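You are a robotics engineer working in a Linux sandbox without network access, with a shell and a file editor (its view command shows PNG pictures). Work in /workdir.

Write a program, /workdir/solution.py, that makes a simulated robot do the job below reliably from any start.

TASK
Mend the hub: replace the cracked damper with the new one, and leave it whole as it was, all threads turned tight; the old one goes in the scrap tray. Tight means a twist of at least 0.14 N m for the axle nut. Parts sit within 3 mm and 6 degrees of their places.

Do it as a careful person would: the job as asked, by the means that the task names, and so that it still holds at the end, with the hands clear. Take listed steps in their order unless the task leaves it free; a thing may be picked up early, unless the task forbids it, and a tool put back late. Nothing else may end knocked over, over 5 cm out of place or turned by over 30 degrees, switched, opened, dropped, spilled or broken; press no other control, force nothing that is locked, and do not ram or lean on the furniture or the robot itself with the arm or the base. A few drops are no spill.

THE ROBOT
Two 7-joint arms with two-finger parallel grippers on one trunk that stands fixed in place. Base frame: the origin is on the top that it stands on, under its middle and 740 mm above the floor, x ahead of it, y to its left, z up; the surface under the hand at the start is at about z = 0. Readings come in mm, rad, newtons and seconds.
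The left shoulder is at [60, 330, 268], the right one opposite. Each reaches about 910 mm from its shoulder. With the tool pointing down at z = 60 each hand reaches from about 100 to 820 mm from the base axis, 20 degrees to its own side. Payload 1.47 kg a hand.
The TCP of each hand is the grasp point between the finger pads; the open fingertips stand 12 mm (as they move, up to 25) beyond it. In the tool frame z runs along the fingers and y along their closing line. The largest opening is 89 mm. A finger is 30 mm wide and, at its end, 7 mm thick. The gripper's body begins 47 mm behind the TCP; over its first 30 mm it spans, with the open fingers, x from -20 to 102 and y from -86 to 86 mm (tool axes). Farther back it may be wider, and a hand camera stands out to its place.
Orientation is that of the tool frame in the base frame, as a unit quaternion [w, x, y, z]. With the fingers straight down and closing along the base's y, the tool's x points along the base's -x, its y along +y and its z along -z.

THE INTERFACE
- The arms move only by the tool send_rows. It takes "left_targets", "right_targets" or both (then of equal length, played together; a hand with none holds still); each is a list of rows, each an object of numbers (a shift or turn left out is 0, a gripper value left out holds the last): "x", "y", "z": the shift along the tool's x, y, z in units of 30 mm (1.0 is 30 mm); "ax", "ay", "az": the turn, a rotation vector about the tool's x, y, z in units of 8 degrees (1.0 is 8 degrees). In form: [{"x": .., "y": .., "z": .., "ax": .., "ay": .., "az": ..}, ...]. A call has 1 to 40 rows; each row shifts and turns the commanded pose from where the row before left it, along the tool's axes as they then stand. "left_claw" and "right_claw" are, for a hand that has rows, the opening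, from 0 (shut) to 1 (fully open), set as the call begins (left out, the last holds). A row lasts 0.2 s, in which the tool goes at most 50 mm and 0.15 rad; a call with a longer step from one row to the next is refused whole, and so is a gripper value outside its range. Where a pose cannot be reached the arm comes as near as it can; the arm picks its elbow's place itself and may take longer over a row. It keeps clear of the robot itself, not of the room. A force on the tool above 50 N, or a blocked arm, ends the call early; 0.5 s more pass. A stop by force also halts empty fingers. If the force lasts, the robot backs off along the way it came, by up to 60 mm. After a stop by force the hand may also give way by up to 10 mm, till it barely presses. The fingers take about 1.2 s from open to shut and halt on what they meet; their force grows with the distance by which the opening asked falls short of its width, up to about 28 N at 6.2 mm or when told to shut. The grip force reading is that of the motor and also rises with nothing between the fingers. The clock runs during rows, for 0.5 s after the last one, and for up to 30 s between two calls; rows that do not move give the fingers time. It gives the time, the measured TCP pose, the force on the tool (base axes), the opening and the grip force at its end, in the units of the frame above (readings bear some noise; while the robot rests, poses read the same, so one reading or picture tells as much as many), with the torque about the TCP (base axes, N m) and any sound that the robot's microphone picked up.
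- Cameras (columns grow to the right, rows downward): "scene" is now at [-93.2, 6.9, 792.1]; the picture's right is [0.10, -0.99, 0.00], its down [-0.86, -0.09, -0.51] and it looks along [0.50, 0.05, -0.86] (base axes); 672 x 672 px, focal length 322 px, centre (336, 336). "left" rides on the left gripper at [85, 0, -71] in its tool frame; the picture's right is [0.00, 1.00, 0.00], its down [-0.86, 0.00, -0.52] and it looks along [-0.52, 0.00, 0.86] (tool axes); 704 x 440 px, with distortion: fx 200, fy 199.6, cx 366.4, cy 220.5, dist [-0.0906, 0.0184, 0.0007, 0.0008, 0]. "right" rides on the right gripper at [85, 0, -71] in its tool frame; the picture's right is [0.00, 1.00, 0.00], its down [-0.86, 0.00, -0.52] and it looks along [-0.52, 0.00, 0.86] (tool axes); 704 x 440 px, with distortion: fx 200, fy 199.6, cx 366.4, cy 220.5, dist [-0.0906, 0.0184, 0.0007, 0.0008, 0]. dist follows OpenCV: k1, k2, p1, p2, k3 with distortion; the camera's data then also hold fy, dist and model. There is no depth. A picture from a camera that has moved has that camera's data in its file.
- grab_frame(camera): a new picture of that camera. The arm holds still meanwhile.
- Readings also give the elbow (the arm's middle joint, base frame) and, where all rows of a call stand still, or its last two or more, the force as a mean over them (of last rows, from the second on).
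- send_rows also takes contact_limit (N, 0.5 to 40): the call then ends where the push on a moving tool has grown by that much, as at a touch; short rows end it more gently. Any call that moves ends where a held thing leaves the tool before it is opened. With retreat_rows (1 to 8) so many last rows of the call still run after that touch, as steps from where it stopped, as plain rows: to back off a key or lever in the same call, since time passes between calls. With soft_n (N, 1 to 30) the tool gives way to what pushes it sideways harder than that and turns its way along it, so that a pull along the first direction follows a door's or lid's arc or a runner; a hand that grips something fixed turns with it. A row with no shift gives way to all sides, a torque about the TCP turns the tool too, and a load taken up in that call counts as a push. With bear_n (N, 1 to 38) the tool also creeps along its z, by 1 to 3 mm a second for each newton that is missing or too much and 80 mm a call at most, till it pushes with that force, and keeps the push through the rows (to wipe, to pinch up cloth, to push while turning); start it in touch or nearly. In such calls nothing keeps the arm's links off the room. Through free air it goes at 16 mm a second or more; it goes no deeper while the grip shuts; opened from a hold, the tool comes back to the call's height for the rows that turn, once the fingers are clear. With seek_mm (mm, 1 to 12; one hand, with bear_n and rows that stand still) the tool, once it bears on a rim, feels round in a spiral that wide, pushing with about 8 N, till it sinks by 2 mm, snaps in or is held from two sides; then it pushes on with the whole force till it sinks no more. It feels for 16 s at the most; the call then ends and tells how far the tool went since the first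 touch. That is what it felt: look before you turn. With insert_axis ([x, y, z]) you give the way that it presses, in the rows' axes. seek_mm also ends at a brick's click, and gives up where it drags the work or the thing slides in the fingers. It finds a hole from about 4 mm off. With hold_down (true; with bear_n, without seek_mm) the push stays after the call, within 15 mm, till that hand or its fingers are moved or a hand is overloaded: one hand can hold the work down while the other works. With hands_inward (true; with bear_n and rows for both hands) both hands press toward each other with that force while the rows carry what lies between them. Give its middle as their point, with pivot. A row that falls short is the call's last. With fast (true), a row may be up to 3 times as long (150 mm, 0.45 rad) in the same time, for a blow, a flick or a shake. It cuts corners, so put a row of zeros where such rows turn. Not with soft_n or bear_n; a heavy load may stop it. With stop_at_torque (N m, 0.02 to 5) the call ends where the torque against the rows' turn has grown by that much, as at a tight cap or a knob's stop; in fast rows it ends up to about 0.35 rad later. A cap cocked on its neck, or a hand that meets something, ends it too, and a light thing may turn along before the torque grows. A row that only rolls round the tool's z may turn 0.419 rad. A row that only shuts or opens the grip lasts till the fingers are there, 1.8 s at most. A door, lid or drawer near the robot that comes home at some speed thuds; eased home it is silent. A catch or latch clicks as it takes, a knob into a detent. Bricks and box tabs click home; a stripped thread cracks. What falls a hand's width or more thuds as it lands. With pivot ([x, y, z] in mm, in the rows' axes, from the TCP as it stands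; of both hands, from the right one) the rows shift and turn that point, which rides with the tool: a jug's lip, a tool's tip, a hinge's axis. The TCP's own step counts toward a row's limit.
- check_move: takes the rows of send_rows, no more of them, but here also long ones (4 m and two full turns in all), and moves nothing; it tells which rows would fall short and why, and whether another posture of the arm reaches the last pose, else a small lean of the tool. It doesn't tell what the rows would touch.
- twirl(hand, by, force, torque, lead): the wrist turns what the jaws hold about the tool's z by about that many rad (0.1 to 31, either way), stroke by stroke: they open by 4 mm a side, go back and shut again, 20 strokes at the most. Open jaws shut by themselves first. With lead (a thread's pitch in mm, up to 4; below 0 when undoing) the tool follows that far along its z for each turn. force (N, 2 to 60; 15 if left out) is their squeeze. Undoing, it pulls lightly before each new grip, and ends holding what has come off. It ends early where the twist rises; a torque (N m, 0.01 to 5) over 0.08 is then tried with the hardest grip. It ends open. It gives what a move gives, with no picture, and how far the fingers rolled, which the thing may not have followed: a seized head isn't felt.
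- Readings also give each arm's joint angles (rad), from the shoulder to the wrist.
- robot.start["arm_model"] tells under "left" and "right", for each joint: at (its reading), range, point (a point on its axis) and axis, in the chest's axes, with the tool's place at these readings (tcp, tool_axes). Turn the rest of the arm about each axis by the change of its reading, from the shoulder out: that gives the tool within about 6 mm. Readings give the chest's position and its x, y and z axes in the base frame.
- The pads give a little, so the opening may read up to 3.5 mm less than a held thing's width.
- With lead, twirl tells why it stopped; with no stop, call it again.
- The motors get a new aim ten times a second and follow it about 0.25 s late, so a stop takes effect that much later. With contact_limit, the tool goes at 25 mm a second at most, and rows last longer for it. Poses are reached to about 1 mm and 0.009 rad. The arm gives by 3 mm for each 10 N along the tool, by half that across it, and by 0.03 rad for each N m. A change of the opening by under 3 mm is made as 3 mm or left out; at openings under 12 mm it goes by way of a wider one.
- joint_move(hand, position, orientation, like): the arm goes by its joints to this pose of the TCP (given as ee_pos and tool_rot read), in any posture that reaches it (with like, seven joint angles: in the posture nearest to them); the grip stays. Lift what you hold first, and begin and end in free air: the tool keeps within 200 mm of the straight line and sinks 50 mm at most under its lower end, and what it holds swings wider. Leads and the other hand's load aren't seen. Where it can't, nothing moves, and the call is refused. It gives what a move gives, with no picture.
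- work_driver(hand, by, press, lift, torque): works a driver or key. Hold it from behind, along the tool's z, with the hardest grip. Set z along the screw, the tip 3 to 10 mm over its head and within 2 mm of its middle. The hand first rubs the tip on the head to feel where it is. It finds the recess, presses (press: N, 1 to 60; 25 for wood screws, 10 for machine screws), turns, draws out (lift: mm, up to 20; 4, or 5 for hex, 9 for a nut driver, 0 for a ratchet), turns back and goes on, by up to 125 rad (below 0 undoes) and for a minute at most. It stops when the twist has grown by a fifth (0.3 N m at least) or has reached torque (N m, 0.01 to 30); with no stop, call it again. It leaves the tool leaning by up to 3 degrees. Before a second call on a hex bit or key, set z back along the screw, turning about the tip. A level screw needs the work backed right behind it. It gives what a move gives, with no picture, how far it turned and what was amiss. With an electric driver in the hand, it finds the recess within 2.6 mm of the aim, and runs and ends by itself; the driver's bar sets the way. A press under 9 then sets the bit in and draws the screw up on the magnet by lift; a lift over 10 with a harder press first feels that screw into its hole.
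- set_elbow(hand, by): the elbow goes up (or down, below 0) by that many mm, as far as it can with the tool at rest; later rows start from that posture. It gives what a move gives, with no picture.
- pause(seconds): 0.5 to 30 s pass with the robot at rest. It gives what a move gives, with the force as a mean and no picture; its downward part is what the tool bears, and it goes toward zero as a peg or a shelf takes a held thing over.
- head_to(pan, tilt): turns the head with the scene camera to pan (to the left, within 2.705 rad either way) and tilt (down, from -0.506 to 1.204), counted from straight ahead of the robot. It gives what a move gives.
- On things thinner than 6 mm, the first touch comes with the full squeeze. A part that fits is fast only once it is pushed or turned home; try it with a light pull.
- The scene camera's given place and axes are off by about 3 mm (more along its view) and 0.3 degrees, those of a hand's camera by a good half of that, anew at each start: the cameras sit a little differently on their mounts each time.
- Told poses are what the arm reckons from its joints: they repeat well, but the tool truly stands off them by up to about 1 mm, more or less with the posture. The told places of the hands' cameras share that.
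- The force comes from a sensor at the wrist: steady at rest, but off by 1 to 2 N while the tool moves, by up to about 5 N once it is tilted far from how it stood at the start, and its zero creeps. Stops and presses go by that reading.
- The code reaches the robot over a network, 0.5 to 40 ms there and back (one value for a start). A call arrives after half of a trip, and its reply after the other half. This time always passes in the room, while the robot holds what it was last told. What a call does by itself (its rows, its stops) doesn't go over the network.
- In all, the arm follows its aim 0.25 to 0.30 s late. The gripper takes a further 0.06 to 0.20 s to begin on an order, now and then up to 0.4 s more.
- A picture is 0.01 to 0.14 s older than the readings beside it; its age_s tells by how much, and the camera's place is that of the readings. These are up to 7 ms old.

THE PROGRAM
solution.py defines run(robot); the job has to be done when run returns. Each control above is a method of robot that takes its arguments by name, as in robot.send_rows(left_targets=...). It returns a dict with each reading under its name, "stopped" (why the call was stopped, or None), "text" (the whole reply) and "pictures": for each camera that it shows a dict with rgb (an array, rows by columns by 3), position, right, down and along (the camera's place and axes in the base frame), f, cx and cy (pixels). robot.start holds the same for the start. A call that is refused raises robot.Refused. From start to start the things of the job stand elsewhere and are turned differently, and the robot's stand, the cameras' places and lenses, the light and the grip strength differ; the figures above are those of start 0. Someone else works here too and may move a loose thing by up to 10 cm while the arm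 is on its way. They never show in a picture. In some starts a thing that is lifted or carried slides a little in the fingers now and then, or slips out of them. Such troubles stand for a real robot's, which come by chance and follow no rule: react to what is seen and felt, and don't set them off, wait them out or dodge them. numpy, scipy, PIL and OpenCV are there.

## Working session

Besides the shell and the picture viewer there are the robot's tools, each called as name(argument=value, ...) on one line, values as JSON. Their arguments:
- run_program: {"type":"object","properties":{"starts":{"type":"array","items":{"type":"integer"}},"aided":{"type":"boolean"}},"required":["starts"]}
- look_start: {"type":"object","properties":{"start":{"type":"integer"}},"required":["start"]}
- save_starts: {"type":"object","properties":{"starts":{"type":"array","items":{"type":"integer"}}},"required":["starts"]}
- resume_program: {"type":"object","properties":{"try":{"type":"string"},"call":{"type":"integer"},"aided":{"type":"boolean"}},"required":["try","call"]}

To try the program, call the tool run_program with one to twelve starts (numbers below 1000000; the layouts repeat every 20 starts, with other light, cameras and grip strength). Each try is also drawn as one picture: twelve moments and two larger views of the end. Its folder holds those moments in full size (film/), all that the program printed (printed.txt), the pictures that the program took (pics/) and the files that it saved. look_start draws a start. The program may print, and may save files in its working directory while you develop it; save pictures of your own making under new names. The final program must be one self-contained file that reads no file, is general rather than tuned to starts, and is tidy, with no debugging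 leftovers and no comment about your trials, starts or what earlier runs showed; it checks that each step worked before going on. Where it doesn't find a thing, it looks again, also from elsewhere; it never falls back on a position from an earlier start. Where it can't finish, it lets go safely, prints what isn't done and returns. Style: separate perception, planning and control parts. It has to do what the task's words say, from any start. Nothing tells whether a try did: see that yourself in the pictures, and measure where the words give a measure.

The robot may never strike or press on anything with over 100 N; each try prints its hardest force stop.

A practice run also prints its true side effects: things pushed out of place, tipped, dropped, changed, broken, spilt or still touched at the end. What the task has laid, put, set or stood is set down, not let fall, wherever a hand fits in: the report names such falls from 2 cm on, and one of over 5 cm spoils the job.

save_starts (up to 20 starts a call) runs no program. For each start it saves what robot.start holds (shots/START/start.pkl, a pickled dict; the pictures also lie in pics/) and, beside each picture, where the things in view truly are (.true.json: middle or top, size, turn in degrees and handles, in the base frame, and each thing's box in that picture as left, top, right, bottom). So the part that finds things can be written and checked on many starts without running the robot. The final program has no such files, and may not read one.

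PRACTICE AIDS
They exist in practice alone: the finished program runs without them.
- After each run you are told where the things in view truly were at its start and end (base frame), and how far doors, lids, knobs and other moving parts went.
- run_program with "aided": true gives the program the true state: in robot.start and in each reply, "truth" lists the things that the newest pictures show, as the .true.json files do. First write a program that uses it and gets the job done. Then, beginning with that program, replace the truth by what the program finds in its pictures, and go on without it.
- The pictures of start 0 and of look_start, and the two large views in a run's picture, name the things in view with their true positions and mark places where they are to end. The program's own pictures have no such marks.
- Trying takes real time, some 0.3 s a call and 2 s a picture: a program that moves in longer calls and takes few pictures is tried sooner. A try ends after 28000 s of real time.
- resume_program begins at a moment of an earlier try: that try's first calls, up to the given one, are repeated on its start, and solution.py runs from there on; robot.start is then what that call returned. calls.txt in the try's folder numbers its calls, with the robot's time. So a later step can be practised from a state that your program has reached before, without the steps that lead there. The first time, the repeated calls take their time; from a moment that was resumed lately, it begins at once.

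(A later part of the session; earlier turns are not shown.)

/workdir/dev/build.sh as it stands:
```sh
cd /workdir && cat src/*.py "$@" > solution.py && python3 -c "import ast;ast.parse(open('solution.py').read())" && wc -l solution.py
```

run_program(starts=[61,62,63,64,50,54])

```text
start 61: the program ran to its end; ended at 704 s after 213 calls; force stops 0; side effects: none; picture: runs/039_start61/film.png
truly, at the start (base frame, mm): damper middle [152.0, -55.0, 24.0], turned -8.0 degrees; sprocket carrier middle [234.0, -205.0, 119.0], turned -90.0 degrees; axle collar middle [234.0, -205.0, 156.0], turned -90.0 degrees; axle washer middle [234.0, -205.0, 166.0], turned -90.0 degrees; axle nut middle [234.0, -205.0, 174.0], turned -90.0 degrees; scrap tray top [322.0, 125.0, 16.0], turned -90.0 degrees; hub leaflet middle [585.0, -516.0, 133.0], turned -89.0 degrees; wheel hub middle [234.0, -205.0, 98.0], turned -90.0 degrees; scrap tray middle [322.0, 125.0, 26.0], turned -90.0 degrees; hub board middle [302.0, -205.0, 10.0], turned -90.0 degrees
truly, at the end (base frame, mm): damper middle [262.0, -176.0, 100.0], turned 45.0 degrees; damper middle [206.0, -176.0, 100.0], turned 135.0 degrees; sprocket carrier middle [235.0, -205.0, 119.0], turned -89.0 degrees; axle collar middle [235.0, -205.0, 156.0], turned -85.0 degrees; axle washer middle [235.0, -205.0, 166.0], turned -119.0 degrees; axle nut middle [234.0, -205.0, 174.0], turned 39.0 degrees; cracked damper middle [325.0, 124.0, 28.0], turned -91.0 degrees; scrap tray top [322.0, 125.0, 16.0], turned -90.0 degrees; blue work t-shirt middle [268.0, 343.0, 43.0], its own corners (two of the hem, then the upper outer ends) [[385.0, 309.0, 2.0], [314.0, 451.0, 2.0], [264.0, 421.0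, 9.0], [293.0, 301.0, 1.0]], the middle of its top edge [201.0, 447.0, 5.0], 12% lying open; hub leaflet middle [585.0, -516.0, 133.0], turned -89.0 degrees; wheel hub middle [234.0, -205.0, 98.0], turned -90.0 degrees; red bullet plug middle [102.0, 566.0, 6.0], turned -180.0 degrees; hub board middle [302.0, -205.0, 10.0], turned -90.0 degrees

start 62: the program ran to its end; ended at 796 s after 245 calls; force stops 0; side effects: none; picture: runs/039_start62/film.png
truly, at the start (base frame, mm): damper middle [241.0, -15.0, 24.0], turned -30.0 degrees; damper middle [312.0, -177.0, 100.0], turned 45.0 degrees; damper middle [256.0, -177.0, 100.0], turned 135.0 degrees; sprocket carrier middle [284.0, -205.0, 119.0], turned -90.0 degrees; axle collar middle [284.0, -205.0, 156.0], turned -90.0 degrees; axle washer middle [284.0, -205.0, 166.0], turned -90.0 degrees; axle nut middle [284.0, -205.0, 174.0], turned -90.0 degrees; cracked damper middle [256.0, -233.0, 100.0], turned -135.0 degrees; scrap tray top [372.0, 125.0, 16.0], turned -90.0 degrees; scrap tray middle [372.0, 125.0, 26.0], turned -90.0 degrees; wheel hub middle [284.0, -205.0, 98.0], turned -90.0 degrees; hub board middle [352.0, -205.0, 10.0], turned -90.0 degrees; hub leaflet middle [631.0, -403.0, 133.0], turned -93.0 degrees
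truly, at the end (base frame, mm): damper middle [256.0, -234.0, 100.0], turned -135.0 degrees; damper middle [312.0, -177.0, 100.0], turned 45.0 degrees; damper middle [256.0, -177.0, 100.0], turned 135.0 degrees; sprocket carrier middle [284.0, -206.0, 119.0], turned -90.0 degrees; axle collar middle [284.0, -206.0, 156.0], turned -82.0 degrees; axle washer middle [284.0, -206.0, 166.0], turned -89.0 degrees; axle nut middle [284.0, -205.0, 174.0], turned -17.0 degrees; cracked damper middle [374.0, 125.0, 28.0], turned -90.0 degrees; scrap tray top [372.0, 125.0, 16.0], turned -90.0 degrees; blue work t-shirt middle [318.0, 343.0, 43.0], its own corners (two of the hem, then the upper outer ends) [[435.0, 309.0, 2.0], [365.0, 450.0, 2.0], [314.0, 421.0, 9.0], [343.0, 301.0, 1.0]], the middle of its top edge [251.0, 447.0, 5.0], 12% lying open; red bullet plug middle [152.0, 566.0, 6.0], turned 180.0 degrees; wheel hub middle [284.0, -205.0, 98.0], turned -90.0 degrees; hub leaflet middle [631.0, -403.0, 133.0], turned -93.0 degrees; hub board middle [352.0, -205.0, 10.0], turned -90.0 degrees
Mishap: the sprocket carrier slipped out of the fingers.

start 63: the program ran to its end; ended at 711 s after 212 calls; force stops 0; side effects: none; picture: runs/039_start63/film.png
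truly, at the start (base frame, mm): damper middle [267.0, -70.0, 24.0], turned -116.0 degrees; sprocket carrier middle [234.0, -205.0, 119.0], turned -90.0 degrees; axle collar middle [234.0, -205.0, 156.0], turned -90.0 degrees; axle washer middle [234.0, -205.0, 166.0], turned -90.0 degrees; axle nut middle [234.0, -205.0, 174.0], turned -90.0 degrees; scrap tray top [322.0, 125.0, 16.0], turned -90.0 degrees; hub leaflet middle [580.0, -457.0, 133.0], turned -88.0 degrees; scrap tray middle [322.0, 125.0, 26.0], turned -90.0 degrees; wheel hub middle [234.0, -205.0, 98.0], turned -90.0 degrees; hub board middle [302.0, -205.0, 10.0], turned -90.0 degrees
truly, at the end (base frame, mm): damper middle [262.0, -177.0, 100.0], turned 45.0 degrees; damper middle [205.0, -177.0, 100.0], turned 136.0 degrees; sprocket carrier middle [235.0, -206.0, 119.0], turned -89.0 degrees; axle collar middle [235.0, -205.0, 156.0], turned -78.0 degrees; axle washer middle [235.0, -206.0, 166.0], turned -88.0 degrees; axle nut middle [234.0, -205.0, 174.0], turned 38.0 degrees; cracked damper middle [322.0, 125.0, 28.0], turned -90.0 degrees; scrap tray top [322.0, 125.0, 16.0], turned -90.0 degrees; blue work t-shirt middle [268.0, 343.0, 43.0], its own corners (two of the hem, then the upper outer ends) [[385.0, 309.0, 2.0], [315.0, 450.0, 2.0], [264.0, 421.0, 9.0], [293.0, 301.0, 1.0]], the middle of its top edge [201.0, 447.0, 5.0], 12% lying open; hub leaflet middle [580.0, -457.0, 133.0], turned -88.0 degrees; wheel hub middle [234.0, -205.0, 98.0], turned -90.0 degrees; red bullet plug middle [102.0, 566.0, 6.0], turned 180.0 degrees; hub board middle [302.0, -205.0, 10.0], turned -90.0 degrees

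start 64: the program ran to its end; ended at 689 s after 212 calls; force stops 0; side effects: none; picture: runs/039_start64/film.png
truly, at the start (base frame, mm): damper middle [169.0, -70.0, 24.0], turned 136.0 degrees; sprocket carrier middle [234.0, -205.0, 119.0], turned -90.0 degrees; axle collar middle [234.0, -205.0, 156.0], turned -90.0 degrees; axle washer middle [234.0, -205.0, 166.0], turned -90.0 degrees; axle nut middle [234.0, -205.0, 174.0], turned -90.0 degrees; scrap tray top [322.0, 125.0, 16.0], turned -90.0 degrees; scrap tray middle [322.0, 125.0, 26.0], turned -90.0 degrees; wheel hub middle [234.0, -205.0, 98.0], turned -90.0 degrees; hub board middle [302.0, -205.0, 10.0], turned -90.0 degrees
truly, at the end (base frame, mm): damper middle [262.0, -177.0, 100.0], turned 45.0 degrees; damper middle [206.0, -177.0, 100.0], turned 135.0 degrees; sprocket carrier middle [234.0, -206.0, 119.0], turned -90.0 degrees; axle collar middle [235.0, -205.0, 156.0], turned -97.0 degrees; axle washer middle [234.0, -205.0, 166.0], turned -90.0 degrees; axle nut middle [234.0, -205.0, 174.0], turned 34.0 degrees; cracked damper middle [324.0, 125.0, 28.0], turned -90.0 degrees; scrap tray top [322.0, 125.0, 16.0], turned -90.0 degrees; blue work t-shirt middle [268.0, 343.0, 43.0], its own corners (two of the hem, then the upper outer ends) [[385.0, 309.0, 2.0], [315.0, 450.0, 2.0], [264.0, 421.0, 9.0], [293.0, 301.0, 1.0]], the middle of its top edge [201.0, 447.0, 5.0], 12% lying open; hub leaflet middle [577.0, -513.0, 133.0], turned -91.0 degrees; wheel hub middle [234.0, -205.0, 98.0], turned -90.0 degrees; red bullet plug middle [102.0, 566.0, 6.0], turned 180.0 degrees; hub board middle [302.0, -205.0, 10.0], turned -90.0 degrees

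start 50: the program ran to its end; ended at 746 s after 211 calls; force stops 0; side effects: none; picture: runs/039_start50/film.png
truly, at the start (base frame, mm): damper middle [275.0, 111.0, 24.0], turned -131.0 degrees; sprocket carrier middle [234.0, -55.0, 119.0], turned -90.0 degrees; axle collar middle [234.0, -55.0, 156.0], turned -90.0 degrees; axle washer middle [234.0, -55.0, 166.0], turned -90.0 degrees; axle nut middle [234.0, -55.0, 174.0], turned -90.0 degrees; scrap tray top [322.0, 275.0, 16.0], turned -90.0 degrees; scrap tray middle [322.0, 275.0, 26.0], turned -90.0 degrees; wheel hub middle [234.0, -55.0, 98.0], turned -90.0 degrees; hub board middle [302.0, -55.0, 10.0], turned -90.0 degrees; blue work t-shirt middle [268.0, 493.0, 43.0], its own corners (two of the hem, then the upper outer ends) [[384.0, 459.0, 2.0], [314.0, 601.0, 2.0], [264.0, 571.0, 9.0], [293.0, 451.0, 1.0]], the middle of its top edge [201.0, 597.0, 5.0], 12% lying open; hub leaflet middle [591.0, -360.0, 133.0], turned -90.0 degrees
truly, at the end (base frame, mm): damper middle [262.0, -83.0, 100.0], turned -45.0 degrees; damper middle [262.0, -27.0, 100.0], turned 45.0 degrees; damper middle [205.0, -27.0, 100.0], turned 136.0 degrees; sprocket carrier middle [234.0, -56.0, 119.0], turned -89.0 degrees; axle collar middle [234.0, -55.0, 156.0], turned -101.0 degrees; axle washer middle [233.0, -55.0, 166.0], turned -120.0 degrees; axle nut middle [234.0, -55.0, 174.0], turned 126.0 degrees; cracked damper middle [323.0, 274.0, 28.0], turned -90.0 degrees; scrap tray top [322.0, 275.0, 16.0], turned -90.0 degrees; blue work t-shirt middle [268.0, 493.0, 43.0], its own corners (two of the hem, then the upper outer ends) [[384.0, 459.0, 2.0], [314.0, 601.0, 2.0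], [264.0, 571.0, 9.0], [293.0, 451.0, 1.0]], the middle of its top edge [201.0, 597.0, 5.0], 12% lying open; scrap tray middle [322.0, 275.0, 26.0], turned -90.0 degrees; hub leaflet middle [591.0, -360.0, 133.0], turned -90.0 degrees; yellow bullet plug middle [174.0, 716.0, 6.0], turned -180.0 degrees; green bullet plug middle [210.0, 746.0, 6.0], turned -180.0 degrees

start 54: the program ran to its end; ended at 716 s after 215 calls; force stops 0; side effects: none; picture: runs/039_start54/film.png
truly, at the start (base frame, mm): damper middle [366.0, 28.0, 24.0], turned -7.0 degrees; sprocket carrier middle [284.0, -155.0, 119.0], turned -90.0 degrees; axle collar middle [284.0, -155.0, 156.0], turned -90.0 degrees; axle washer middle [284.0, -155.0, 166.0], turned -90.0 degrees; axle nut middle [284.0, -155.0, 174.0], turned -90.0 degrees; scrap tray top [372.0, 175.0, 16.0], turned -90.0 degrees; wheel hub middle [284.0, -155.0, 98.0], turned -90.0 degrees; scrap tray middle [372.0, 175.0, 26.0], turned -90.0 degrees; hub board middle [352.0, -155.0, 10.0], turned -90.0 degrees
truly, at the end (base frame, mm): damper middle [312.0, -127.0, 100.0], turned 45.0 degrees; damper middle [255.0, -127.0, 100.0], turned 136.0 degrees; sprocket carrier middle [284.0, -156.0, 119.0], turned -89.0 degrees; axle collar middle [284.0, -155.0, 156.0], turned -85.0 degrees; axle washer middle [285.0, -155.0, 166.0], turned -89.0 degrees; axle nut middle [284.0, -155.0, 174.0], turned 37.0 degrees; cracked damper middle [375.0, 178.0, 28.0], turned -92.0 degrees; scrap tray top [372.0, 175.0, 16.0], turned -90.0 degrees; blue work t-shirt middle [318.0, 393.0, 43.0], its own corners (two of the hem, then the upper outer ends) [[434.0, 359.0, 2.0], [364.0, 501.0,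 2.0], [314.0, 471.0, 9.0], [343.0, 351.0, 1.0]], the middle of its top edge [251.0, 497.0, 5.0], 12% lying open; red bullet plug middle [152.0, 616.0, 6.0], turned -180.0 degrees; hub leaflet middle [643.0, -476.0, 133.0], turned -90.0 degrees; wheel hub middle [284.0, -155.0, 98.0], turned -90.0 degrees; scrap tray middle [372.0, 175.0, 26.0], turned -90.0 degrees; hub board middle [352.0, -155.0, 10.0], turned -90.0 degrees
```

```bash
cd /workdir; for s in runs/039*; do grep -c "held new" $s/log.txt; done | tr '\n' ' '; sh dev/build.sh dev/debug.py dev/drop.py
```

```text
1 1 1 1 1 1 1848 solution.py
```

run_program(starts=[61,63,64,50,62,47], aided=true)

```text
start 61: the program ran to its end; ended at 781 s after 225 calls; force stops 0; side effects: none; picture: runs/040_start61/film.png
truly, at the start (base frame, mm): damper middle [152.0, -55.0, 24.0], turned -8.0 degrees; sprocket carrier middle [234.0, -205.0, 119.0], turned -90.0 degrees; axle collar middle [234.0, -205.0, 156.0], turned -90.0 degrees; axle washer middle [234.0, -205.0, 166.0], turned -90.0 degrees; axle nut middle [234.0, -205.0, 174.0], turned -90.0 degrees; scrap tray top [322.0, 125.0, 16.0], turned -90.0 degrees; hub leaflet middle [585.0, -516.0, 133.0], turned -89.0 degrees; wheel hub middle [234.0, -205.0, 98.0], turned -90.0 degrees; scrap tray middle [322.0, 125.0, 26.0], turned -90.0 degrees; hub board middle [302.0, -205.0, 10.0], turned -90.0 degrees
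truly, at the end (base frame, mm): damper middle [152.0, -55.0, 24.0], turned -8.0 degrees; damper middle [262.0, -233.0, 100.0], turned -45.0 degrees; damper middle [262.0, -177.0, 100.0], turned 45.0 degrees; damper middle [206.0, -177.0, 100.0], turned 135.0 degrees; sprocket carrier middle [273.0, -450.0, 40.0], turned 99.0 degrees; axle collar middle [393.0, -189.0, 21.0], turned -78.0 degrees; axle washer middle [285.0, -531.0, 26.0], turned 180.0 degrees; axle nut middle [396.0, -249.0, 19.0], turned 64.0 degrees; cracked damper middle [206.0, -233.0, 100.0], turned -135.0 degrees; scrap tray top [322.0, 125.0, 16.0], turned -90.0 degrees; blue work t-shirt middle [268.0, 343.0, 43.0], its own corners (two of the hem, then the upper outer ends) [[385.0, 309.0, 2.0], [314.0, 451.0, 2.0], [264.0, 421.0, 9.0], [293.0, 301.0, 1.0]], the middle of its top edge [201.0, 447.0, 5.0], 12% lying open; green bullet plug middle [210.0, 596.0, 6.0], turned -180.0 degrees; yellow bullet plug middle [174.0, 566.0, 6.0], turned -180.0 degrees; hub leaflet middle [585.0, -516.0, 133.0], turned -89.0 degrees; wheel hub middle [234.0, -205.0, 98.0], turned -90.0 degrees; red bullet plug middle [102.0, 566.0, 6.0], turned -180.0 degrees
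Mishap: the washer slipped out of the fingers.
Mishap: the sprocket carrier slipped out of the fingers.
Stopped: the sprocket carrier is not to be seen. Not done: take off the sprocket carrier; find the cracked damper; put the cracked damper in the tray; fit the new damper; refit the sprocket carrier; refit the collar; refit the washer; refit and tighten the axle nut; check that the cracked damper is still in the tray; take the hands away.

start 63: the program ran to its end; ended at 851 s after 277 calls; force stops 1, the hardest at 50 N; side effects: none; picture: runs/040_start63/film.png
truly, at the start (base frame, mm): damper middle [267.0, -70.0, 24.0], turned -116.0 degrees; sprocket carrier middle [234.0, -205.0, 119.0], turned -90.0 degrees; axle collar middle [234.0, -205.0, 156.0], turned -90.0 degrees; axle washer middle [234.0, -205.0, 166.0], turned -90.0 degrees; axle nut middle [234.0, -205.0, 174.0], turned -90.0 degrees; scrap tray top [322.0, 125.0, 16.0], turned -90.0 degrees; hub leaflet middle [580.0, -457.0, 133.0], turned -88.0 degrees; scrap tray middle [322.0, 125.0, 26.0], turned -90.0 degrees; wheel hub middle [234.0, -205.0, 98.0], turned -90.0 degrees; hub board middle [302.0, -205.0, 10.0], turned -90.0 degrees
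truly, at the end (base frame, mm): damper middle [267.0, -71.0, 24.0], turned -116.0 degrees; sprocket carrier middle [234.0, -206.0, 119.0], turned -90.0 degrees; axle collar middle [234.0, -206.0, 156.0], turned -90.0 degrees; axle washer middle [200.0, -319.0, 13.0], turned -100.0 degrees; axle nut middle [394.0, -249.0, 19.0], turned 61.0 degrees; scrap tray top [322.0, 125.0, 16.0], turned -90.0 degrees; blue work t-shirt middle [268.0, 343.0, 43.0], its own corners (two of the hem, then the upper outer ends) [[385.0, 309.0, 2.0], [315.0, 450.0, 2.0], [264.0, 421.0, 9.0], [293.0, 301.0, 1.0]], the middle of its top edge [201.0, 447.0, 5.0], 12% lying open; hub leaflet middle [580.0, -457.0, 133.0], turned -88.0 degrees; wheel hub middle [234.0, -206.0, 98.0], turned -90.0 degrees; red bullet plug middle [102.0, 566.0, 6.0], turned 180.0 degrees; hub board middle [302.0, -205.0, 10.0], turned -90.0 degrees
Mishap: the axle nut slipped out of the fingers.
Mishap: the washer slipped out of the fingers.
Mishap: the washer slipped out of the fingers.
Mishap: the right hand did not get to its goal: out of reach.
Mishap: the right hand did not get to its goal: it fell short.
Mishap: the right hand did not get to its goal: it fell short.
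Mishap: the right hand did not get to its goal: it fell short.
Mishap: the right hand did not get to its goal: it fell short.
Mishap: the right hand did not get to its goal: stopped in row 12 (right hand): the force on the tool passed its limit at 50 N (the readings are from after the stop); the commanded pose is now the measured one.
Mishap: the right hand did not get to its goal: it fell short.
Mishap: the right hand did not get to its goal: it fell short.
Stopped: too many mishaps. Not done: take off the washer; take off the collar; take off the sprocket carrier; find the cracked damper; put the cracked damper in the tray; fit the new damper; refit the sprocket carrier; refit the collar; refit the washer; refit and tighten the axle nut; check that the cracked damper is still in the tray; take the hands away.

start 64: the program ran to its end; ended at 1808 s after 446 calls; force stops 0; side effects: none; picture: runs/040_start64/film.png
truly, at the start (base frame, mm): damper middle [169.0, -70.0, 24.0], turned 136.0 degrees; sprocket carrier middle [234.0, -205.0, 119.0], turned -90.0 degrees; axle collar middle [234.0, -205.0, 156.0], turned -90.0 degrees; axle washer middle [234.0, -205.0, 166.0], turned -90.0 degrees; axle nut middle [234.0, -205.0, 174.0], turned -90.0 degrees; scrap tray top [322.0, 125.0, 16.0], turned -90.0 degrees; scrap tray middle [322.0, 125.0, 26.0], turned -90.0 degrees; wheel hub middle [234.0, -205.0, 98.0], turned -90.0 degrees; hub board middle [302.0, -205.0, 10.0], turned -90.0 degrees
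truly, at the end (base frame, mm): damper middle [263.0, -177.0, 100.0], turned 45.0 degrees; damper middle [206.0, -177.0, 100.0], turned 136.0 degrees; sprocket carrier middle [235.0, -205.0, 119.0], turned -89.0 degrees; axle collar middle [235.0, -205.0, 156.0], turned -92.0 degrees; axle washer middle [235.0, -205.0, 166.0], turned 138.0 degrees; axle nut middle [234.0, -205.0, 174.0], turned 158.0 degrees; cracked damper middle [324.0, 125.0, 28.0], turned 1.0 degrees; scrap tray top [322.0, 125.0, 16.0], turned -90.0 degrees; blue work t-shirt middle [268.0, 343.0, 43.0], its own corners (two of the hem, then the upper outer ends) [[385.0, 309.0, 2.0], [315.0, 450.0, 2.0], [264.0, 421.0, 9.0], [293.0, 301.0, 1.0]], the middle of its top edge [201.0, 447.0, 5.0], 12% lying open; hub leaflet middle [577.0, -513.0, 133.0], turned -91.0 degrees; wheel hub middle [234.0, -205.0, 98.0], turned -90.0 degrees; red bullet plug middle [102.0, 566.0, 6.0], turned 180.0 degrees; hub board middle [302.0, -205.0, 10.0], turned -90.0 degrees
Mishap: the axle nut slipped out of the fingers.
Mishap: the washer slipped out of the fingers.
Mishap: the cracked damper slipped out of the fingers.
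Mishap: the fingers did not close well on the cracked damper.
Mishap: the new damper slipped out of the fingers.
Mishap: the left hand did not get to its goal: out of reach.
Mishap: the fingers met something on the way down to the new damper.

start 50: the program ran to its end; ended at 1025 s after 301 calls; force stops 0; side effects: none; picture: runs/040_start50/film.png
truly, at the start (base frame, mm): damper middle [275.0, 111.0, 24.0], turned -131.0 degrees; sprocket carrier middle [234.0, -55.0, 119.0], turned -90.0 degrees; axle collar middle [234.0, -55.0, 156.0], turned -90.0 degrees; axle washer middle [234.0, -55.0, 166.0], turned -90.0 degrees; axle nut middle [234.0, -55.0, 174.0], turned -90.0 degrees; scrap tray top [322.0, 275.0, 16.0], turned -90.0 degrees; scrap tray middle [322.0, 275.0, 26.0], turned -90.0 degrees; wheel hub middle [234.0, -55.0, 98.0], turned -90.0 degrees; hub board middle [302.0, -55.0, 10.0], turned -90.0 degrees; blue work t-shirt middle [268.0, 493.0, 43.0], its own corners (two of the hem, then the upper outer ends) [[384.0, 459.0, 2.0], [314.0, 601.0, 2.0], [264.0, 571.0, 9.0], [293.0, 451.0, 1.0]], the middle of its top edge [201.0, 597.0, 5.0], 12% lying open; hub leaflet middle [591.0, -360.0, 133.0], turned -90.0 degrees
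truly, at the end (base frame, mm): damper middle [263.0, -83.0, 100.0], turned -45.0 degrees; damper middle [262.0, -27.0, 100.0], turned 45.0 degrees; damper middle [205.0, -26.0, 100.0], turned 136.0 degrees; sprocket carrier middle [234.0, -56.0, 119.0], turned -89.0 degrees; axle collar middle [235.0, -55.0, 156.0], turned -67.0 degrees; axle washer middle [234.0, -55.0, 166.0], turned -89.0 degrees; axle nut middle [234.0, -55.0, 174.0], turned -173.0 degrees; cracked damper middle [324.0, 273.0, 28.0], turned -90.0 degrees; scrap tray top [322.0, 275.0, 16.0], turned -90.0 degrees; blue work t-shirt middle [268.0, 493.0, 43.0], its own corners (two of the hem, then the upper outer ends) [[384.0, 459.0, 2.0], [314.0, 601.0, 2.0], [264.0, 571.0, 9.0], [293.0, 451.0, 1.0]], the middle of its top edge [201.0, 597.0, 5.0], 12% lying open; scrap tray middle [322.0, 275.0, 26.0], turned -90.0 degrees; hub leaflet middle [591.0, -360.0, 133.0], turned -90.0 degrees; green bullet plug middle [210.0, 746.0, 6.0], turned -180.0 degrees
Mishap: the axle nut slipped out of the fingers.
Mishap: the sprocket carrier slipped out of the fingers.
Mishap: the new damper slipped out of the fingers.

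start 62: the program ran to its end; ended at 1470 s after 472 calls; force stops 0; side effects: none; picture: runs/040_start62/film.png
truly, at the start (base frame, mm): damper middle [241.0, -15.0, 24.0], turned -30.0 degrees; damper middle [312.0, -177.0, 100.0], turned 45.0 degrees; damper middle [256.0, -177.0, 100.0], turned 135.0 degrees; sprocket carrier middle [284.0, -205.0, 119.0], turned -90.0 degrees; axle collar middle [284.0, -205.0, 156.0], turned -90.0 degrees; axle washer middle [284.0, -205.0, 166.0], turned -90.0 degrees; axle nut middle [284.0, -205.0, 174.0], turned -90.0 degrees; cracked damper middle [256.0, -233.0, 100.0], turned -135.0 degrees; scrap tray top [372.0, 125.0, 16.0], turned -90.0 degrees; scrap tray middle [372.0, 125.0, 26.0], turned -90.0 degrees; wheel hub middle [284.0, -205.0, 98.0], turned -90.0 degrees; hub board middle [352.0, -205.0, 10.0], turned -90.0 degrees; hub leaflet middle [631.0, -403.0, 133.0], turned -93.0 degrees
truly, at the end (base frame, mm): damper middle [256.0, -234.0, 100.0], turned -134.0 degrees; damper middle [312.0, -177.0, 100.0], turned 45.0 degrees; damper middle [256.0, -177.0, 100.0], turned 135.0 degrees; sprocket carrier middle [285.0, -206.0, 119.0], turned -89.0 degrees; axle collar middle [284.0, -205.0, 156.0], turned -104.0 degrees; axle washer middle [284.0, -205.0, 166.0], turned -70.0 degrees; axle nut middle [284.0, -205.0, 174.0], turned -35.0 degrees; cracked damper middle [376.0, 125.0, 28.0], turned -90.0 degrees; scrap tray top [372.0, 125.0, 16.0], turned -90.0 degrees; blue work t-shirt middle [318.0, 343.0, 43.0], its own corners (two of the hem, then the upper outer ends) [[435.0, 309.0, 2.0], [365.0, 450.0, 2.0], [314.0, 421.0, 9.0], [343.0, 301.0, 1.0]], the middle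 of its top edge [251.0, 447.0, 5.0], 12% lying open; red bullet plug middle [152.0, 566.0, 6.0], turned 180.0 degrees; wheel hub middle [284.0, -205.0, 98.0], turned -90.0 degrees; hub leaflet middle [631.0, -403.0, 133.0], turned -93.0 degrees; hub board middle [352.0, -205.0, 10.0], turned -90.0 degrees
Mishap: the washer slipped out of the fingers.
Mishap: there is no room to take the washer.
Mishap: the collar slipped out of the fingers.
Mishap: the new damper slipped out of the fingers.
Mishap: the washer slipped out of the fingers.
Mishap: the washer slipped out of the fingers.
Mishap: there is no room to take the washer.
Mishap: the right hand did not get to its goal: it fell short.
Mishap: the axle nut slipped out of the fingers.

start 47: the program ran to its end; ended at 2967 s after 603 calls; force stops 2, the hardest at 183 N; side effects: none; picture: runs/040_start47/film.png
truly, at the start (base frame, mm): damper middle [266.0, 50.0, 24.0], turned 126.0 degrees; damper middle [206.0, -127.0, 100.0], turned 135.0 degrees; sprocket carrier middle [234.0, -155.0, 119.0], turned -90.0 degrees; axle collar middle [234.0, -155.0, 156.0], turned -90.0 degrees; axle washer middle [234.0, -155.0, 166.0], turned -90.0 degrees; axle nut middle [234.0, -155.0, 174.0], turned -90.0 degrees; scrap tray top [322.0, 175.0, 16.0], turned -90.0 degrees; wheel hub middle [234.0, -155.0, 98.0], turned -90.0 degrees; scrap tray middle [322.0, 175.0, 26.0], turned -90.0 degrees; hub board middle [302.0, -155.0, 10.0], turned -90.0 degrees
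truly, at the end (base frame, mm): damper middle [266.0, 50.0, 24.0], turned 126.0 degrees; damper middle [239.0, -146.0, 100.0], turned -35.0 degrees; damper middle [231.0, -90.0, 100.0], turned 54.0 degrees; damper middle [174.0, -99.0, 100.0], turned 145.0 degrees; sprocket carrier middle [288.0, -339.0, 40.0], turned -70.0 degrees; axle collar middle [393.0, -139.0, 21.0], turned -37.0 degrees; axle washer middle [282.0, -486.0, 20.0], turned -120.0 degrees; axle nut middle [395.0, -198.0, 19.0], turned 0.0 degrees; cracked damper middle [184.0, -155.0, 100.0], turned -126.0 degrees; scrap tray top [322.0, 175.0, 16.0], turned -90.0 degrees; blue work t-shirt middle [268.0, 393.0, 43.0], its own corners (two of the hem, then the upper outer ends) [[384.0, 359.0, 2.0], [314.0, 501.0, 2.0], [264.0, 471.0, 9.0], [293.0, 351.0, 1.0]], the middle of its top edge [201.0, 497.0, 5.0], 12% lying open; hub leaflet middle [570.0, -457.0, 133.0], turned -91.0 degrees; red bullet plug middle [102.0, 616.0, 6.0], turned -180.0 degrees; scrap tray middle [322.0, 175.0, 26.0], turned -90.0 degrees; hub board middle [302.0, -155.0, 10.0], turned -90.0 degrees
Mishap: the collar slipped out of the fingers.
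Mishap: the right hand did not get to its goal: out of reach.
Mishap: the left hand did not get to its goal: stopped in row 18 (left hand): the arm was blocked (hand on something outside); the commanded pose is now the measured one.
Mishap: the left hand did not get to its goal: stopped in row 4 (left hand): the force on the tool passed its limit at 50 N (the readings are from after the stop); the commanded pose is now the measured one.
Mishap: the right hand did not get to its goal: stopped in row 6 (right hand): the force on the tool passed its limit at 183 N (the readings are from after the stop); the commanded pose is now the measured one.
Mishap: the right hand did not get to its goal: it fell short.
Mishap: there is no room to take the cracked damper.
Mishap: there is no room to take the cracked damper.
Mishap: there is no room to take the cracked damper.
Stopped: the cracked damper is not to be seen. Not done: put the cracked damper in the tray; fit the new damper; refit the sprocket carrier; refit the collar; refit the washer; refit and tighten the axle nut; check that the cracked damper is still in the tray; take the hands away.
```

```bash
cd /workdir; ls; wc -l src/*; grep -n "PRINT\|FORCED DROP\|STOP" runs/040_start47/log.txt | head -60
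```

```text
dev
pics
runs
shots
solution.py
src
start0
summ.py
  179 src/10_geometry.py
  198 src/20_parts.py
  404 src/30_vision.py
  322 src/40_planning.py
  180 src/50_control.py
  426 src/60_job.py
 1709 total
4:[4]    . set_e r 0 {'by': 200} (309.2,-240.8,426.6 h180.0 t0.2) F [0.3, 0.2, 0.2] Tz 0.0 w 88.8 J 0.6 -0.7 -0.2 2.0 -0.1 1.8 -2.7 ez 532 STOP out of reach ['right : row 1']
60:[242]    . twirl r 0 {'by': -12.0, 'force': 30, 'torque': 1.0, 'lead': -1.25} (234.6,-155.7,207.9 h-86.5 t0.1) F [0.1, -0.1, 0.6] Tz 0.0 w 19.1 J 2.1 -1.5 -0.9 2.6 -0.9 1.8 -3.0 ez 316 STOP it has come off its thread and is still held ['fingers rolled: -2.793', 'strokes: 2', 'stopped: it has come off its thread and is still held']
62:[244]    . set_e r 0 {'by': 200} (234.1,-155.5,235.8 h-86.5 t0.1) F [0.1, 0.0, 0.4] Tz 0.01 w 19.1 J 2.1 -1.4 -0.8 2.6 -0.8 1.8 -3.0 ez 347 STOP out of reach ['right : row 1']
68:[258]    . send_ r 7 {'contact_limit': 4.0} (395.4,-198.7,39.7 h-59.9 t0.2) F [-0.3, -0.3, 1.5] Tz 0.0 w 19.1 J 0.9 0.0 -0.5 2.6 0.1 0.5 1.4 ez 559 STOP stopped in row 6 (right hand): the force on the tool changed by as much as was asked; the  
87:[272]    . set_e r 0 {'by': 200} (235.0,-154.0,216.6 h30.1 t0.2) F [0.0, 0.0, 0.6] Tz 0.0 w 27.5 J 1.1 -0.8 -0.3 2.7 -0.2 1.2 0.5 ez 500 STOP out of reach ['right : row 1']
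93:[281]    . send_ r 14 {'contact_limit': 4.0} (283.1,-485.7,39.9 h-0.5 t0.3) F [-0.1, -0.2, 1.2] Tz 0.01 w 27.5 J 0.6 -1.1 -1.5 2.8 -1.3 1.1 0.3 ez 413 STOP stopped in row 13 (right hand): the force on the tool changed by as much as was asked; the 
101:[286]    . set_e r 0 {'by': 200} (282.8,-485.4,84.6 h-0.5 t0.3) F [0.0, -0.2, 0.6] Tz 0.01 w 40.3 J -0.3 -0.4 -0.3 2.9 -0.2 0.7 -0.5 ez 554 STOP out of reach ['right : row 1']
114:[298] FORCED DROP collar (367.5,-142.0,198.8 h-0.0 t0.1)
116:[299] PRINT Mishap: the collar slipped out of the fingers.
166:[402]    . send_ r 23 {'contact_limit': 6} (381.7,-150.4,63.2 h-163.6 t0.8) F [-0.3, 0.5, 2.1] Tz -0.03 w 36.3 J 2.0 -0.5 -1.6 2.5 -0.8 0.8 -2.3 ez 518 STOP stopped in row 12 (right hand): the force on the tool changed by as much as was asked; the 
167:[404]    . send_ r 13  (380.5,-150.6,76.8 h-100.4 t0.2) F [0.0, -0.1, 0.7] Tz 0.0 w 36.3 J 2.2 -1.9 -1.3 2.5 -1.6 2.0 -3.1 ez 195 STOP out of reach ['right : row 9 (row 9: joint 7 at its end (1 is at the shoulder); short by 2.0 mm and 0.14 rad)']
168:[404] PRINT Mishap: the right hand did not get to its goal: out of reach.
169:[406]    . set_e r 0 {'by': 200} (380.4,-150.7,76.6 h-100.6 t0.1) F [0.2, -0.1, 0.8] Tz 0.0 w 36.3 J 2.2 -1.8 -1.3 2.5 -1.5 1.9 -3.1 ez 211 STOP out of reach ['right : row 1']
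227:[521]    . send_ r 11 {'contact_limit': 4.0} (354.5,1.8,41.4 h90.2 t30.0) F [-0.2, 0.3, 1.5] Tz 0.01 w 20.4 J 1.6 0.3 -0.9 2.5 1.5 0.6 -2.1 ez 538 STOP stopped in row 11 (right hand): the force on the tool changed by as much as was asked; the 
257:[590]    . set_e r 0 {'by': 200} (308.7,-458.9,329.5 h0.1 t0.2) F [-0.1, 0.4, 0.5] Tz 0.0 w 88.8 J -0.4 -0.7 -0.1 2.3 -0.0 1.5 -0.4 ez 528 STOP out of reach ['right : row 1']
274:[631]    . send_ l 23  (353.2,-9.4,71.3 h-147.8 t45.2) F [-0.7, 0.8, -1.1] Tz -0.15 w 35.9 J -1.4 -0.9 2.5 1.6 2.8 -0.9 2.0 ez 409 STOP stopped in row 18 (left hand): the arm was blocked (hand on something outside); the comman ['the left wrist leant on something, up to 16 N']
275:[631] PRINT Mishap: the left hand did not get to its goal: stopped in row 18 (left hand): the arm was blocked (hand on something outside); the commanded pose is now the measured one.
276:[634]    . send_ l 7  (356.0,4.7,161.6 h-149.9 t49.2) F [0.6, 10.2, -7.7] Tz -1.11 w 35.9 J -1.3 -0.8 2.4 1.7 2.7 -1.0 2.0 ez 452 STOP stopped in row 4 (left hand): the force on the tool passed its limit at 50 N (the readings ['the left wrist leant on something, up to 5 N']
277:[634] PRINT Mishap: the left hand did not get to its goal: stopped in row 4 (left hand): the force on the tool passed its limit at 50 N (the readings are from after the stop); the commanded pose is now the measured one.
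289:[651]    . set_e r 0 {'by': 200} (309.2,-459.2,331.2 h-0.2 t0.1) F [-0.2, 0.3, 0.6] Tz 0.01 w 88.8 J -3.0 0.8 2.8 2.3 -0.3 1.5 -0.2 ez 514 STOP out of reach ['right : row 1']
296:[664]    . send_ r 23  (364.5,-24.4,50.4 h-123.8 t26.3) F [-3.8, 0.1, -2.4] Tz -0.05 w 35.7 J 0.2 0.2 0.8 2.5 1.6 -0.1 1.4 ez 545 STOP stopped in row 6 (right hand): the force on the tool passed its limit at 183 N (the readin 
297:[664] PRINT Mishap: the right hand did not get to its goal: stopped in row 6 (right hand): the force on the tool passed its limit at 183 N (the readings are from after the stop); the commanded pose is now the measured one.
299:[667] PRINT Mishap: the right hand did not get to its goal: it fell short.
335:[718]    . send_ l 11 {'contact_limit': 4.0} (352.9,11.8,40.6 h-59.8 t45.3) F [-0.6, 1.4, 0.4] Tz 0.1 w 20.4 J 2.8 -0.8 -2.1 2.8 0.2 -0.8 -0.9 ez 461 STOP stopped in row 7 (left hand): the force on the tool changed by as much as was asked; the c 
369:[779]    . send_ r 7 {'contact_limit': 4.0} (392.9,-136.6,41.4 h90.4 t0.1) F [-0.6, 0.2, 1.8] Tz 0.02 w 21.6 J 0.8 0.1 -0.3 2.6 0.1 0.5 -1.1 ez 555 STOP stopped in row 6 (right hand): the force on the tool changed by as much as was asked; the  
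392:[802]    . send_ r 7 {'contact_limit': 10.8} (287.9,-338.8,76.8 h5.7 t0.2) F [-0.2, 0.1, -6.0] Tz 0.0 w 45.6 J 0.3 -0.7 -0.5 3.0 -0.4 0.8 0.2 ez 528 STOP stopped in row 6 (right hand): the force on the tool changed by as much as was asked; the  
417:[850]    . set_e r 0 {'by': 200} (170.0,-160.4,167.1 h45.0 t0.3) F [-0.1, 0.5, 0.6] Tz 0.01 w 80.4 J 0.8 -1.0 0.2 3.0 0.2 1.2 0.1 ez 466 STOP out of reach ['right : row 1']
492:[1156] PRINT Mishap: there is no room to take the cracked damper.
572:[1598]    . set_e l 0 {'by': 200} (310.8,459.6,330.2 h-0.5 t0.1) F [-0.4, -0.1, -0.2] Tz 0.02 w 88.8 J -0.2 -0.7 -0.2 2.3 -0.1 1.5 -0.3 ez 526 STOP out of reach ['left : row 1']
590:[1654] PRINT Mishap: there is no room to take the cracked damper.
591:[1678]    . set_e r 0 {'by': 200} (186.0,-155.6,214.4 h150.1 t0.3) F [0.2, -0.2, 1.0] Tz 0.0 w 88.4 J 0.9 -1.0 0.0 2.8 0.0 1.3 -1.7 ez 477 STOP out of reach ['right : row 1']
607:[1729]    . set_e r 0 {'by': 200} (179.6,-151.6,170.4 h179.9 t0.0) F [0.3, -0.7, 1.2] Tz 0.01 w 88.4 J 1.0 -0.9 -0.0 2.9 -0.0 1.2 -2.1 ez 483 STOP out of reach ['right : row 1']
613:[1738] PRINT Mishap: there is no room to take the cracked damper.
642:[1909]    . set_e r 0 {'by': 200} (230.7,-249.1,223.8 h29.5 t0.3) F [0.5, -0.4, 0.3] Tz 0.01 w 88.4 J 0.6 -1.1 -0.1 2.8 -0.1 1.4 0.0 ez 446 STOP out of reach ['right : row 1']
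702:[2240]    . set_e r 0 {'by': 200} (145.8,-127.2,235.6 h59.8 t0.3) F [0.6, -0.2, 0.8] Tz -0.01 w 88.4 J 1.0 -0.9 0.1 2.7 0.1 1.4 0.0 ez 481 STOP out of reach ['right : row 1']
705:[2244]    . set_e r 0 {'by': 200} (145.5,-128.0,238.0 h180.0 t0.2) F [0.8, -0.1, 0.5] Tz 0.0 w 88.4 J 1.5 -1.0 -0.3 2.7 -0.2 1.4 -1.7 ez 472 STOP out of reach ['right : row 1']
711:[2276]    . set_e r 0 {'by': 200} (148.1,-158.3,219.0 h60.1 t0.2) F [0.9, -0.1, 0.9] Tz 0.0 w 88.4 J 0.9 -1.1 0.1 2.8 0.1 1.4 -0.1 ez 448 STOP out of reach ['right : row 1']
714:[2281]    . set_e r 0 {'by': 200} (148.3,-158.1,220.0 h179.9 t0.3) F [0.8, -0.4, 0.4] Tz 0.0 w 88.4 J 1.3 -1.1 -0.1 2.8 -0.1 1.4 -1.9 ez 451 STOP out of reach ['right : row 1']
725:[2352]    . set_e r 0 {'by': 200} (145.9,-165.3,218.1 h179.9 t0.1) F [0.7, -0.4, 0.8] Tz 0.0 w 88.4 J 1.1 -1.1 -0.0 2.8 -0.0 1.4 -2.0 ez 443 STOP out of reach ['right : row 1']
731:[2384]    . set_e r 0 {'by': 200} (149.0,-126.6,217.1 h59.8 t0.1) F [0.8, -0.5, 1.1] Tz 0.0 w 88.4 J 1.0 -0.9 0.1 2.8 0.1 1.3 0.0 ez 484 STOP out of reach ['right : row 1']
734:[2389]    . set_e r 0 {'by': 200} (149.2,-126.4,217.0 h-179.9 t0.1) F [1.0, -0.6, 0.9] Tz 0.0 w 88.4 J 1.3 -0.9 -0.1 2.8 -0.1 1.3 -1.9 ez 483 STOP out of reach ['right : row 1']
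745:[2453]    . set_e r 0 {'by': 200} (206.1,-104.2,239.9 h179.8 t0.2) F [0.9, -0.7, 1.3] Tz 0.0 w 88.4 J 1.1 -0.7 -0.1 2.6 -0.1 1.3 -2.1 ez 521 STOP out of reach ['right : row 1']
750:[2493]    . set_e l 0 {'by': 200} (311.2,460.3,329.6 h-0.1 t0.3) F [-1.0, 0.0, 0.3] Tz 0.04 w 88.8 J -0.1 -0.7 -0.3 2.3 -0.2 1.5 -0.3 ez 525 STOP out of reach ['left : row 1']
772:[2608]    . set_e l 0 {'by': 200} (248.7,159.0,116.4 h-150.1 t0.2) F [-1.2, -0.2, 0.3] Tz 0.03 w 88.8 J 0.9 -0.6 -0.2 2.9 -0.1 0.8 -1.8 ez 536 STOP out of reach ['left : row 1']
783:[2668]    . set_e l 0 {'by': 200} (231.6,287.7,107.7 h-119.6 t0.2) F [-1.4, -0.2, 0.0] Tz 0.02 w 88.8 J 0.4 -1.1 -0.3 3.2 -0.3 1.1 -1.7 ez 443 STOP out of reach ['left : row 1']
835:[2941] PRINT Stopped: the cracked damper is not to be seen. Not done: put the cracked damper in the tray; fit the new damper; refit the sprocket carrier; refit the collar; refit the washer; refit and tighten the axle nut; check that the cracked damper is still in the tray; take the hands away.
```

```bash
cd /workdir; cat src/50_control.py
```

```text
# ======================================================================================
# Control
# ======================================================================================

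HOVER = 45.0
OUT_OF_REACH = "out of reach"


class Mishap(Exception):
    """A step went wrong in a way that another try may put right."""


class Unreachable(Mishap):
    """An arm has stopped short of a pose that it cannot take."""


class Slip(Mishap):
    """A part has left the fingers."""

    def __init__(self, part, pose):
        super().__init__(f"the {part.name} slipped out of the fingers")
        self.part, self.pose = part, pose


class Stuck(Exception):
    """The job cannot go on."""


class Link:
    """The robot, with its newest readings."""

    def __init__(self, robot):
        self.robot = robot
        self.readings = dict(robot.start)

    def call(self, control, **arguments):
        """Runs a control, and returns why it stopped or None."""
        try:
            self.readings.update(getattr(self.robot, control)(**arguments))
        except self.robot.Refused as refusal:
            raise Mishap(f"the robot refused a call: {refusal}") from refusal
        return self.readings["stopped"] or (OUT_OF_REACH if OUT_OF_REACH in self.readings["text"] else None)


@dataclass
class Load:
    """A part in the fingers, with its pose in the tool frame."""
    part: Part
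    grip: Grip
    pose: np.ndarray


def rows_between(start, goal, pace):
    """The rows of a straight move in steps of at most pace."""
    way, rotation = np.split(step_between(start, goal), 2)
    count = math.ceil(max(np.linalg.norm(way) / pace, np.linalg.norm(rotation) / 8.0) - 1e-3)
    steps = [small_move([0, 0, 0, *rotation * k / count])[:3, :3].T @ way / count for k in range(count)]
    return [dict(zip(("x", "y", "z", "ax", "ay", "az"), np.r_[step / 30.0, rotation / count / 8.0].tolist()))
            for step in steps]


class Hand:
    """One arm with its gripper and camera."""

    def __init__(self, link, side):
        self.link, self.side = link, side
        model = link.readings["arm_model"][side]
        self.shoulder = np.add(model["point"][0], link.readings["chest position"])
        self.neighbour = opposite_shoulder(self.shoulder)
        self.roll_sense = -np.sign(np.dot(model["axis"][6], model["tool_axes"][2]))
        self.bias, self.mount, self.cast = np.eye(4), np.eye(4), np.zeros(2)
        self.load, self.setbacks = None, []
        self.aim = self.pose

    def reading(self, name):
        return np.array(self.link.readings[f"{self.side}_{name}"], float)

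    @property
    def pose(self):
        pose = shift(*self.reading("ee_pos"))
        pose[:3, :3] = Rotation.from_quat(np.roll(self.reading("tool_rot"), -1)).as_matrix()
        return self.bias @ pose

    @property
    def width(self):
        return float(self.reading("gripper_width"))

    @property
    def twist(self):
        """How far the last joint has turned the hand to the left, seen from above."""
        return self.roll_sense * math.degrees(self.reading("joint angles")[6])

    @property
    def rest_pose(self):
        outward = np.sign(self.shoulder[1])
        return hand_down(self.shoulder[0] + 250, self.shoulder[1] + 130 * outward, 330, 0)

    def correct(self, bias, mount, cast):
        self.aim = bias @ inverse(self.bias) @ self.aim
        self.bias, self.mount, self.cast = bias, mount, cast

    def look(self):
        picture = self.link.robot.grab_frame(camera=self.side)["pictures"][self.side]
        return View(picture, self.bias, self.mount, [(hand_shape(self.width), self.pose)], self.cast)

    def send(self, rows, opening=None, **options):
        if opening is not None:
            options[f"{self.side}_claw"] = min(opening / FULL_OPENING, 1.0)
        stopped = self.link.call("send_rows", **{f"{self.side}_targets": rows}, **options)
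        if self.load and (self.width < 0.7 * self.load.grip.width or "left the tool" in (stopped or "")):
            load, self.load, self.aim = self.load, None, self.pose
            self.set_opening(load.grip.opening)
            raise Slip(load.part, self.pose @ load.pose)
        return stopped

    def move(self, *legs, pace=45.0, opening=None, **options):
        """Goes through each leg's poses, with a halt after each leg. With a contact limit a touch may end the move."""
        rows, goal = [], self.aim
        for leg in legs:
            before = len(rows)
            for pose in leg if isinstance(leg, list) else [leg]:
                rows, goal = rows + rows_between(goal, pose, pace), pose
            rows += [{}] * (len(rows) > before)
        rows, stopped = rows[:-1] or [{}], None
        while rows and not stopped:
            rows, stopped = rows[40:], self.send(rows[:40], opening, **options)
        error = step_between(goal, self.pose)
        arrived = not stopped and np.abs(error).max() < 6
        self.aim = goal @ small_move(0.25 * error) if arrived else self.pose
        if stopped == OUT_OF_REACH or not (arrived or stopped and "contact_limit" in options):
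            self.setbacks.append(goal)
            trouble = Unreachable if stopped == OUT_OF_REACH else Mishap
            raise trouble(f"the {self.side} hand did not get to its goal: {stopped or 'it fell short'}")

    def set_opening(self, opening):
        self.send([{}], opening)

    def let_go(self, opening):
        """Opens the fingers and draws them back."""
        self.load = None
        self.set_opening(opening)
        self.move(backed(self.aim, HOVER), pace=15)

    def raise_elbow(self):
        """Brings an elbow that has swung outward back up, clear of the room."""
        if abs(self.reading("elbow")[1]) > abs(self.shoulder[1]) + 120:
            self.link.call("set_elbow", hand=self.side, by=200)
            self.aim = self.pose

    def unwind(self):
        """If shoulder or wrist have twisted far round, takes the plainest posture again.

        It begins high up, where the upper arm stands upright and the shoulder can turn under it.
        """
        if np.abs(self.reading("joint angles")[[2, 4]]).max() > (2.3 if self.load else 1.5):
            with suppress(Unreachable):
                self.move(raised(self.aim, max(380 - self.aim[2, 3], 0)))
            if self.pose[2, 3] > TURNING_HEIGHT:
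                place = self.shoulder + (380, -math.copysign(280, self.shoulder[1]), 130)
                with suppress(Unreachable):
                    self.move(shift(*place - self.aim[:3, 3]) @ self.aim)
                with suppress(Mishap):
                    self.link.call("joint_move", hand=self.side, position=(self.shoulder + (300, 0, 130)).tolist(),
                                   orientation=[0, 1, 0, 0], like=[0, -0.6, 0, 2.1, 0, 1.6, 0])
                self.aim = self.pose

    def seek(self, force, width):
        """Presses the held part on, feeling round for its fit. Returns how far it sank."""
        height = self.pose[2, 3]
        self.send([{}] * 3, bear_n=force, seek_mm=width)
        self.aim = self.pose
        return height - self.pose[2, 3]

    def twirl(self, by, torque):
        stopped = self.link.call("twirl", hand=self.side, by=by, force=30, torque=torque,
                                 lead=math.copysign(THREAD_PITCH, by))
        self.aim = self.pose
        return stopped or ""
```

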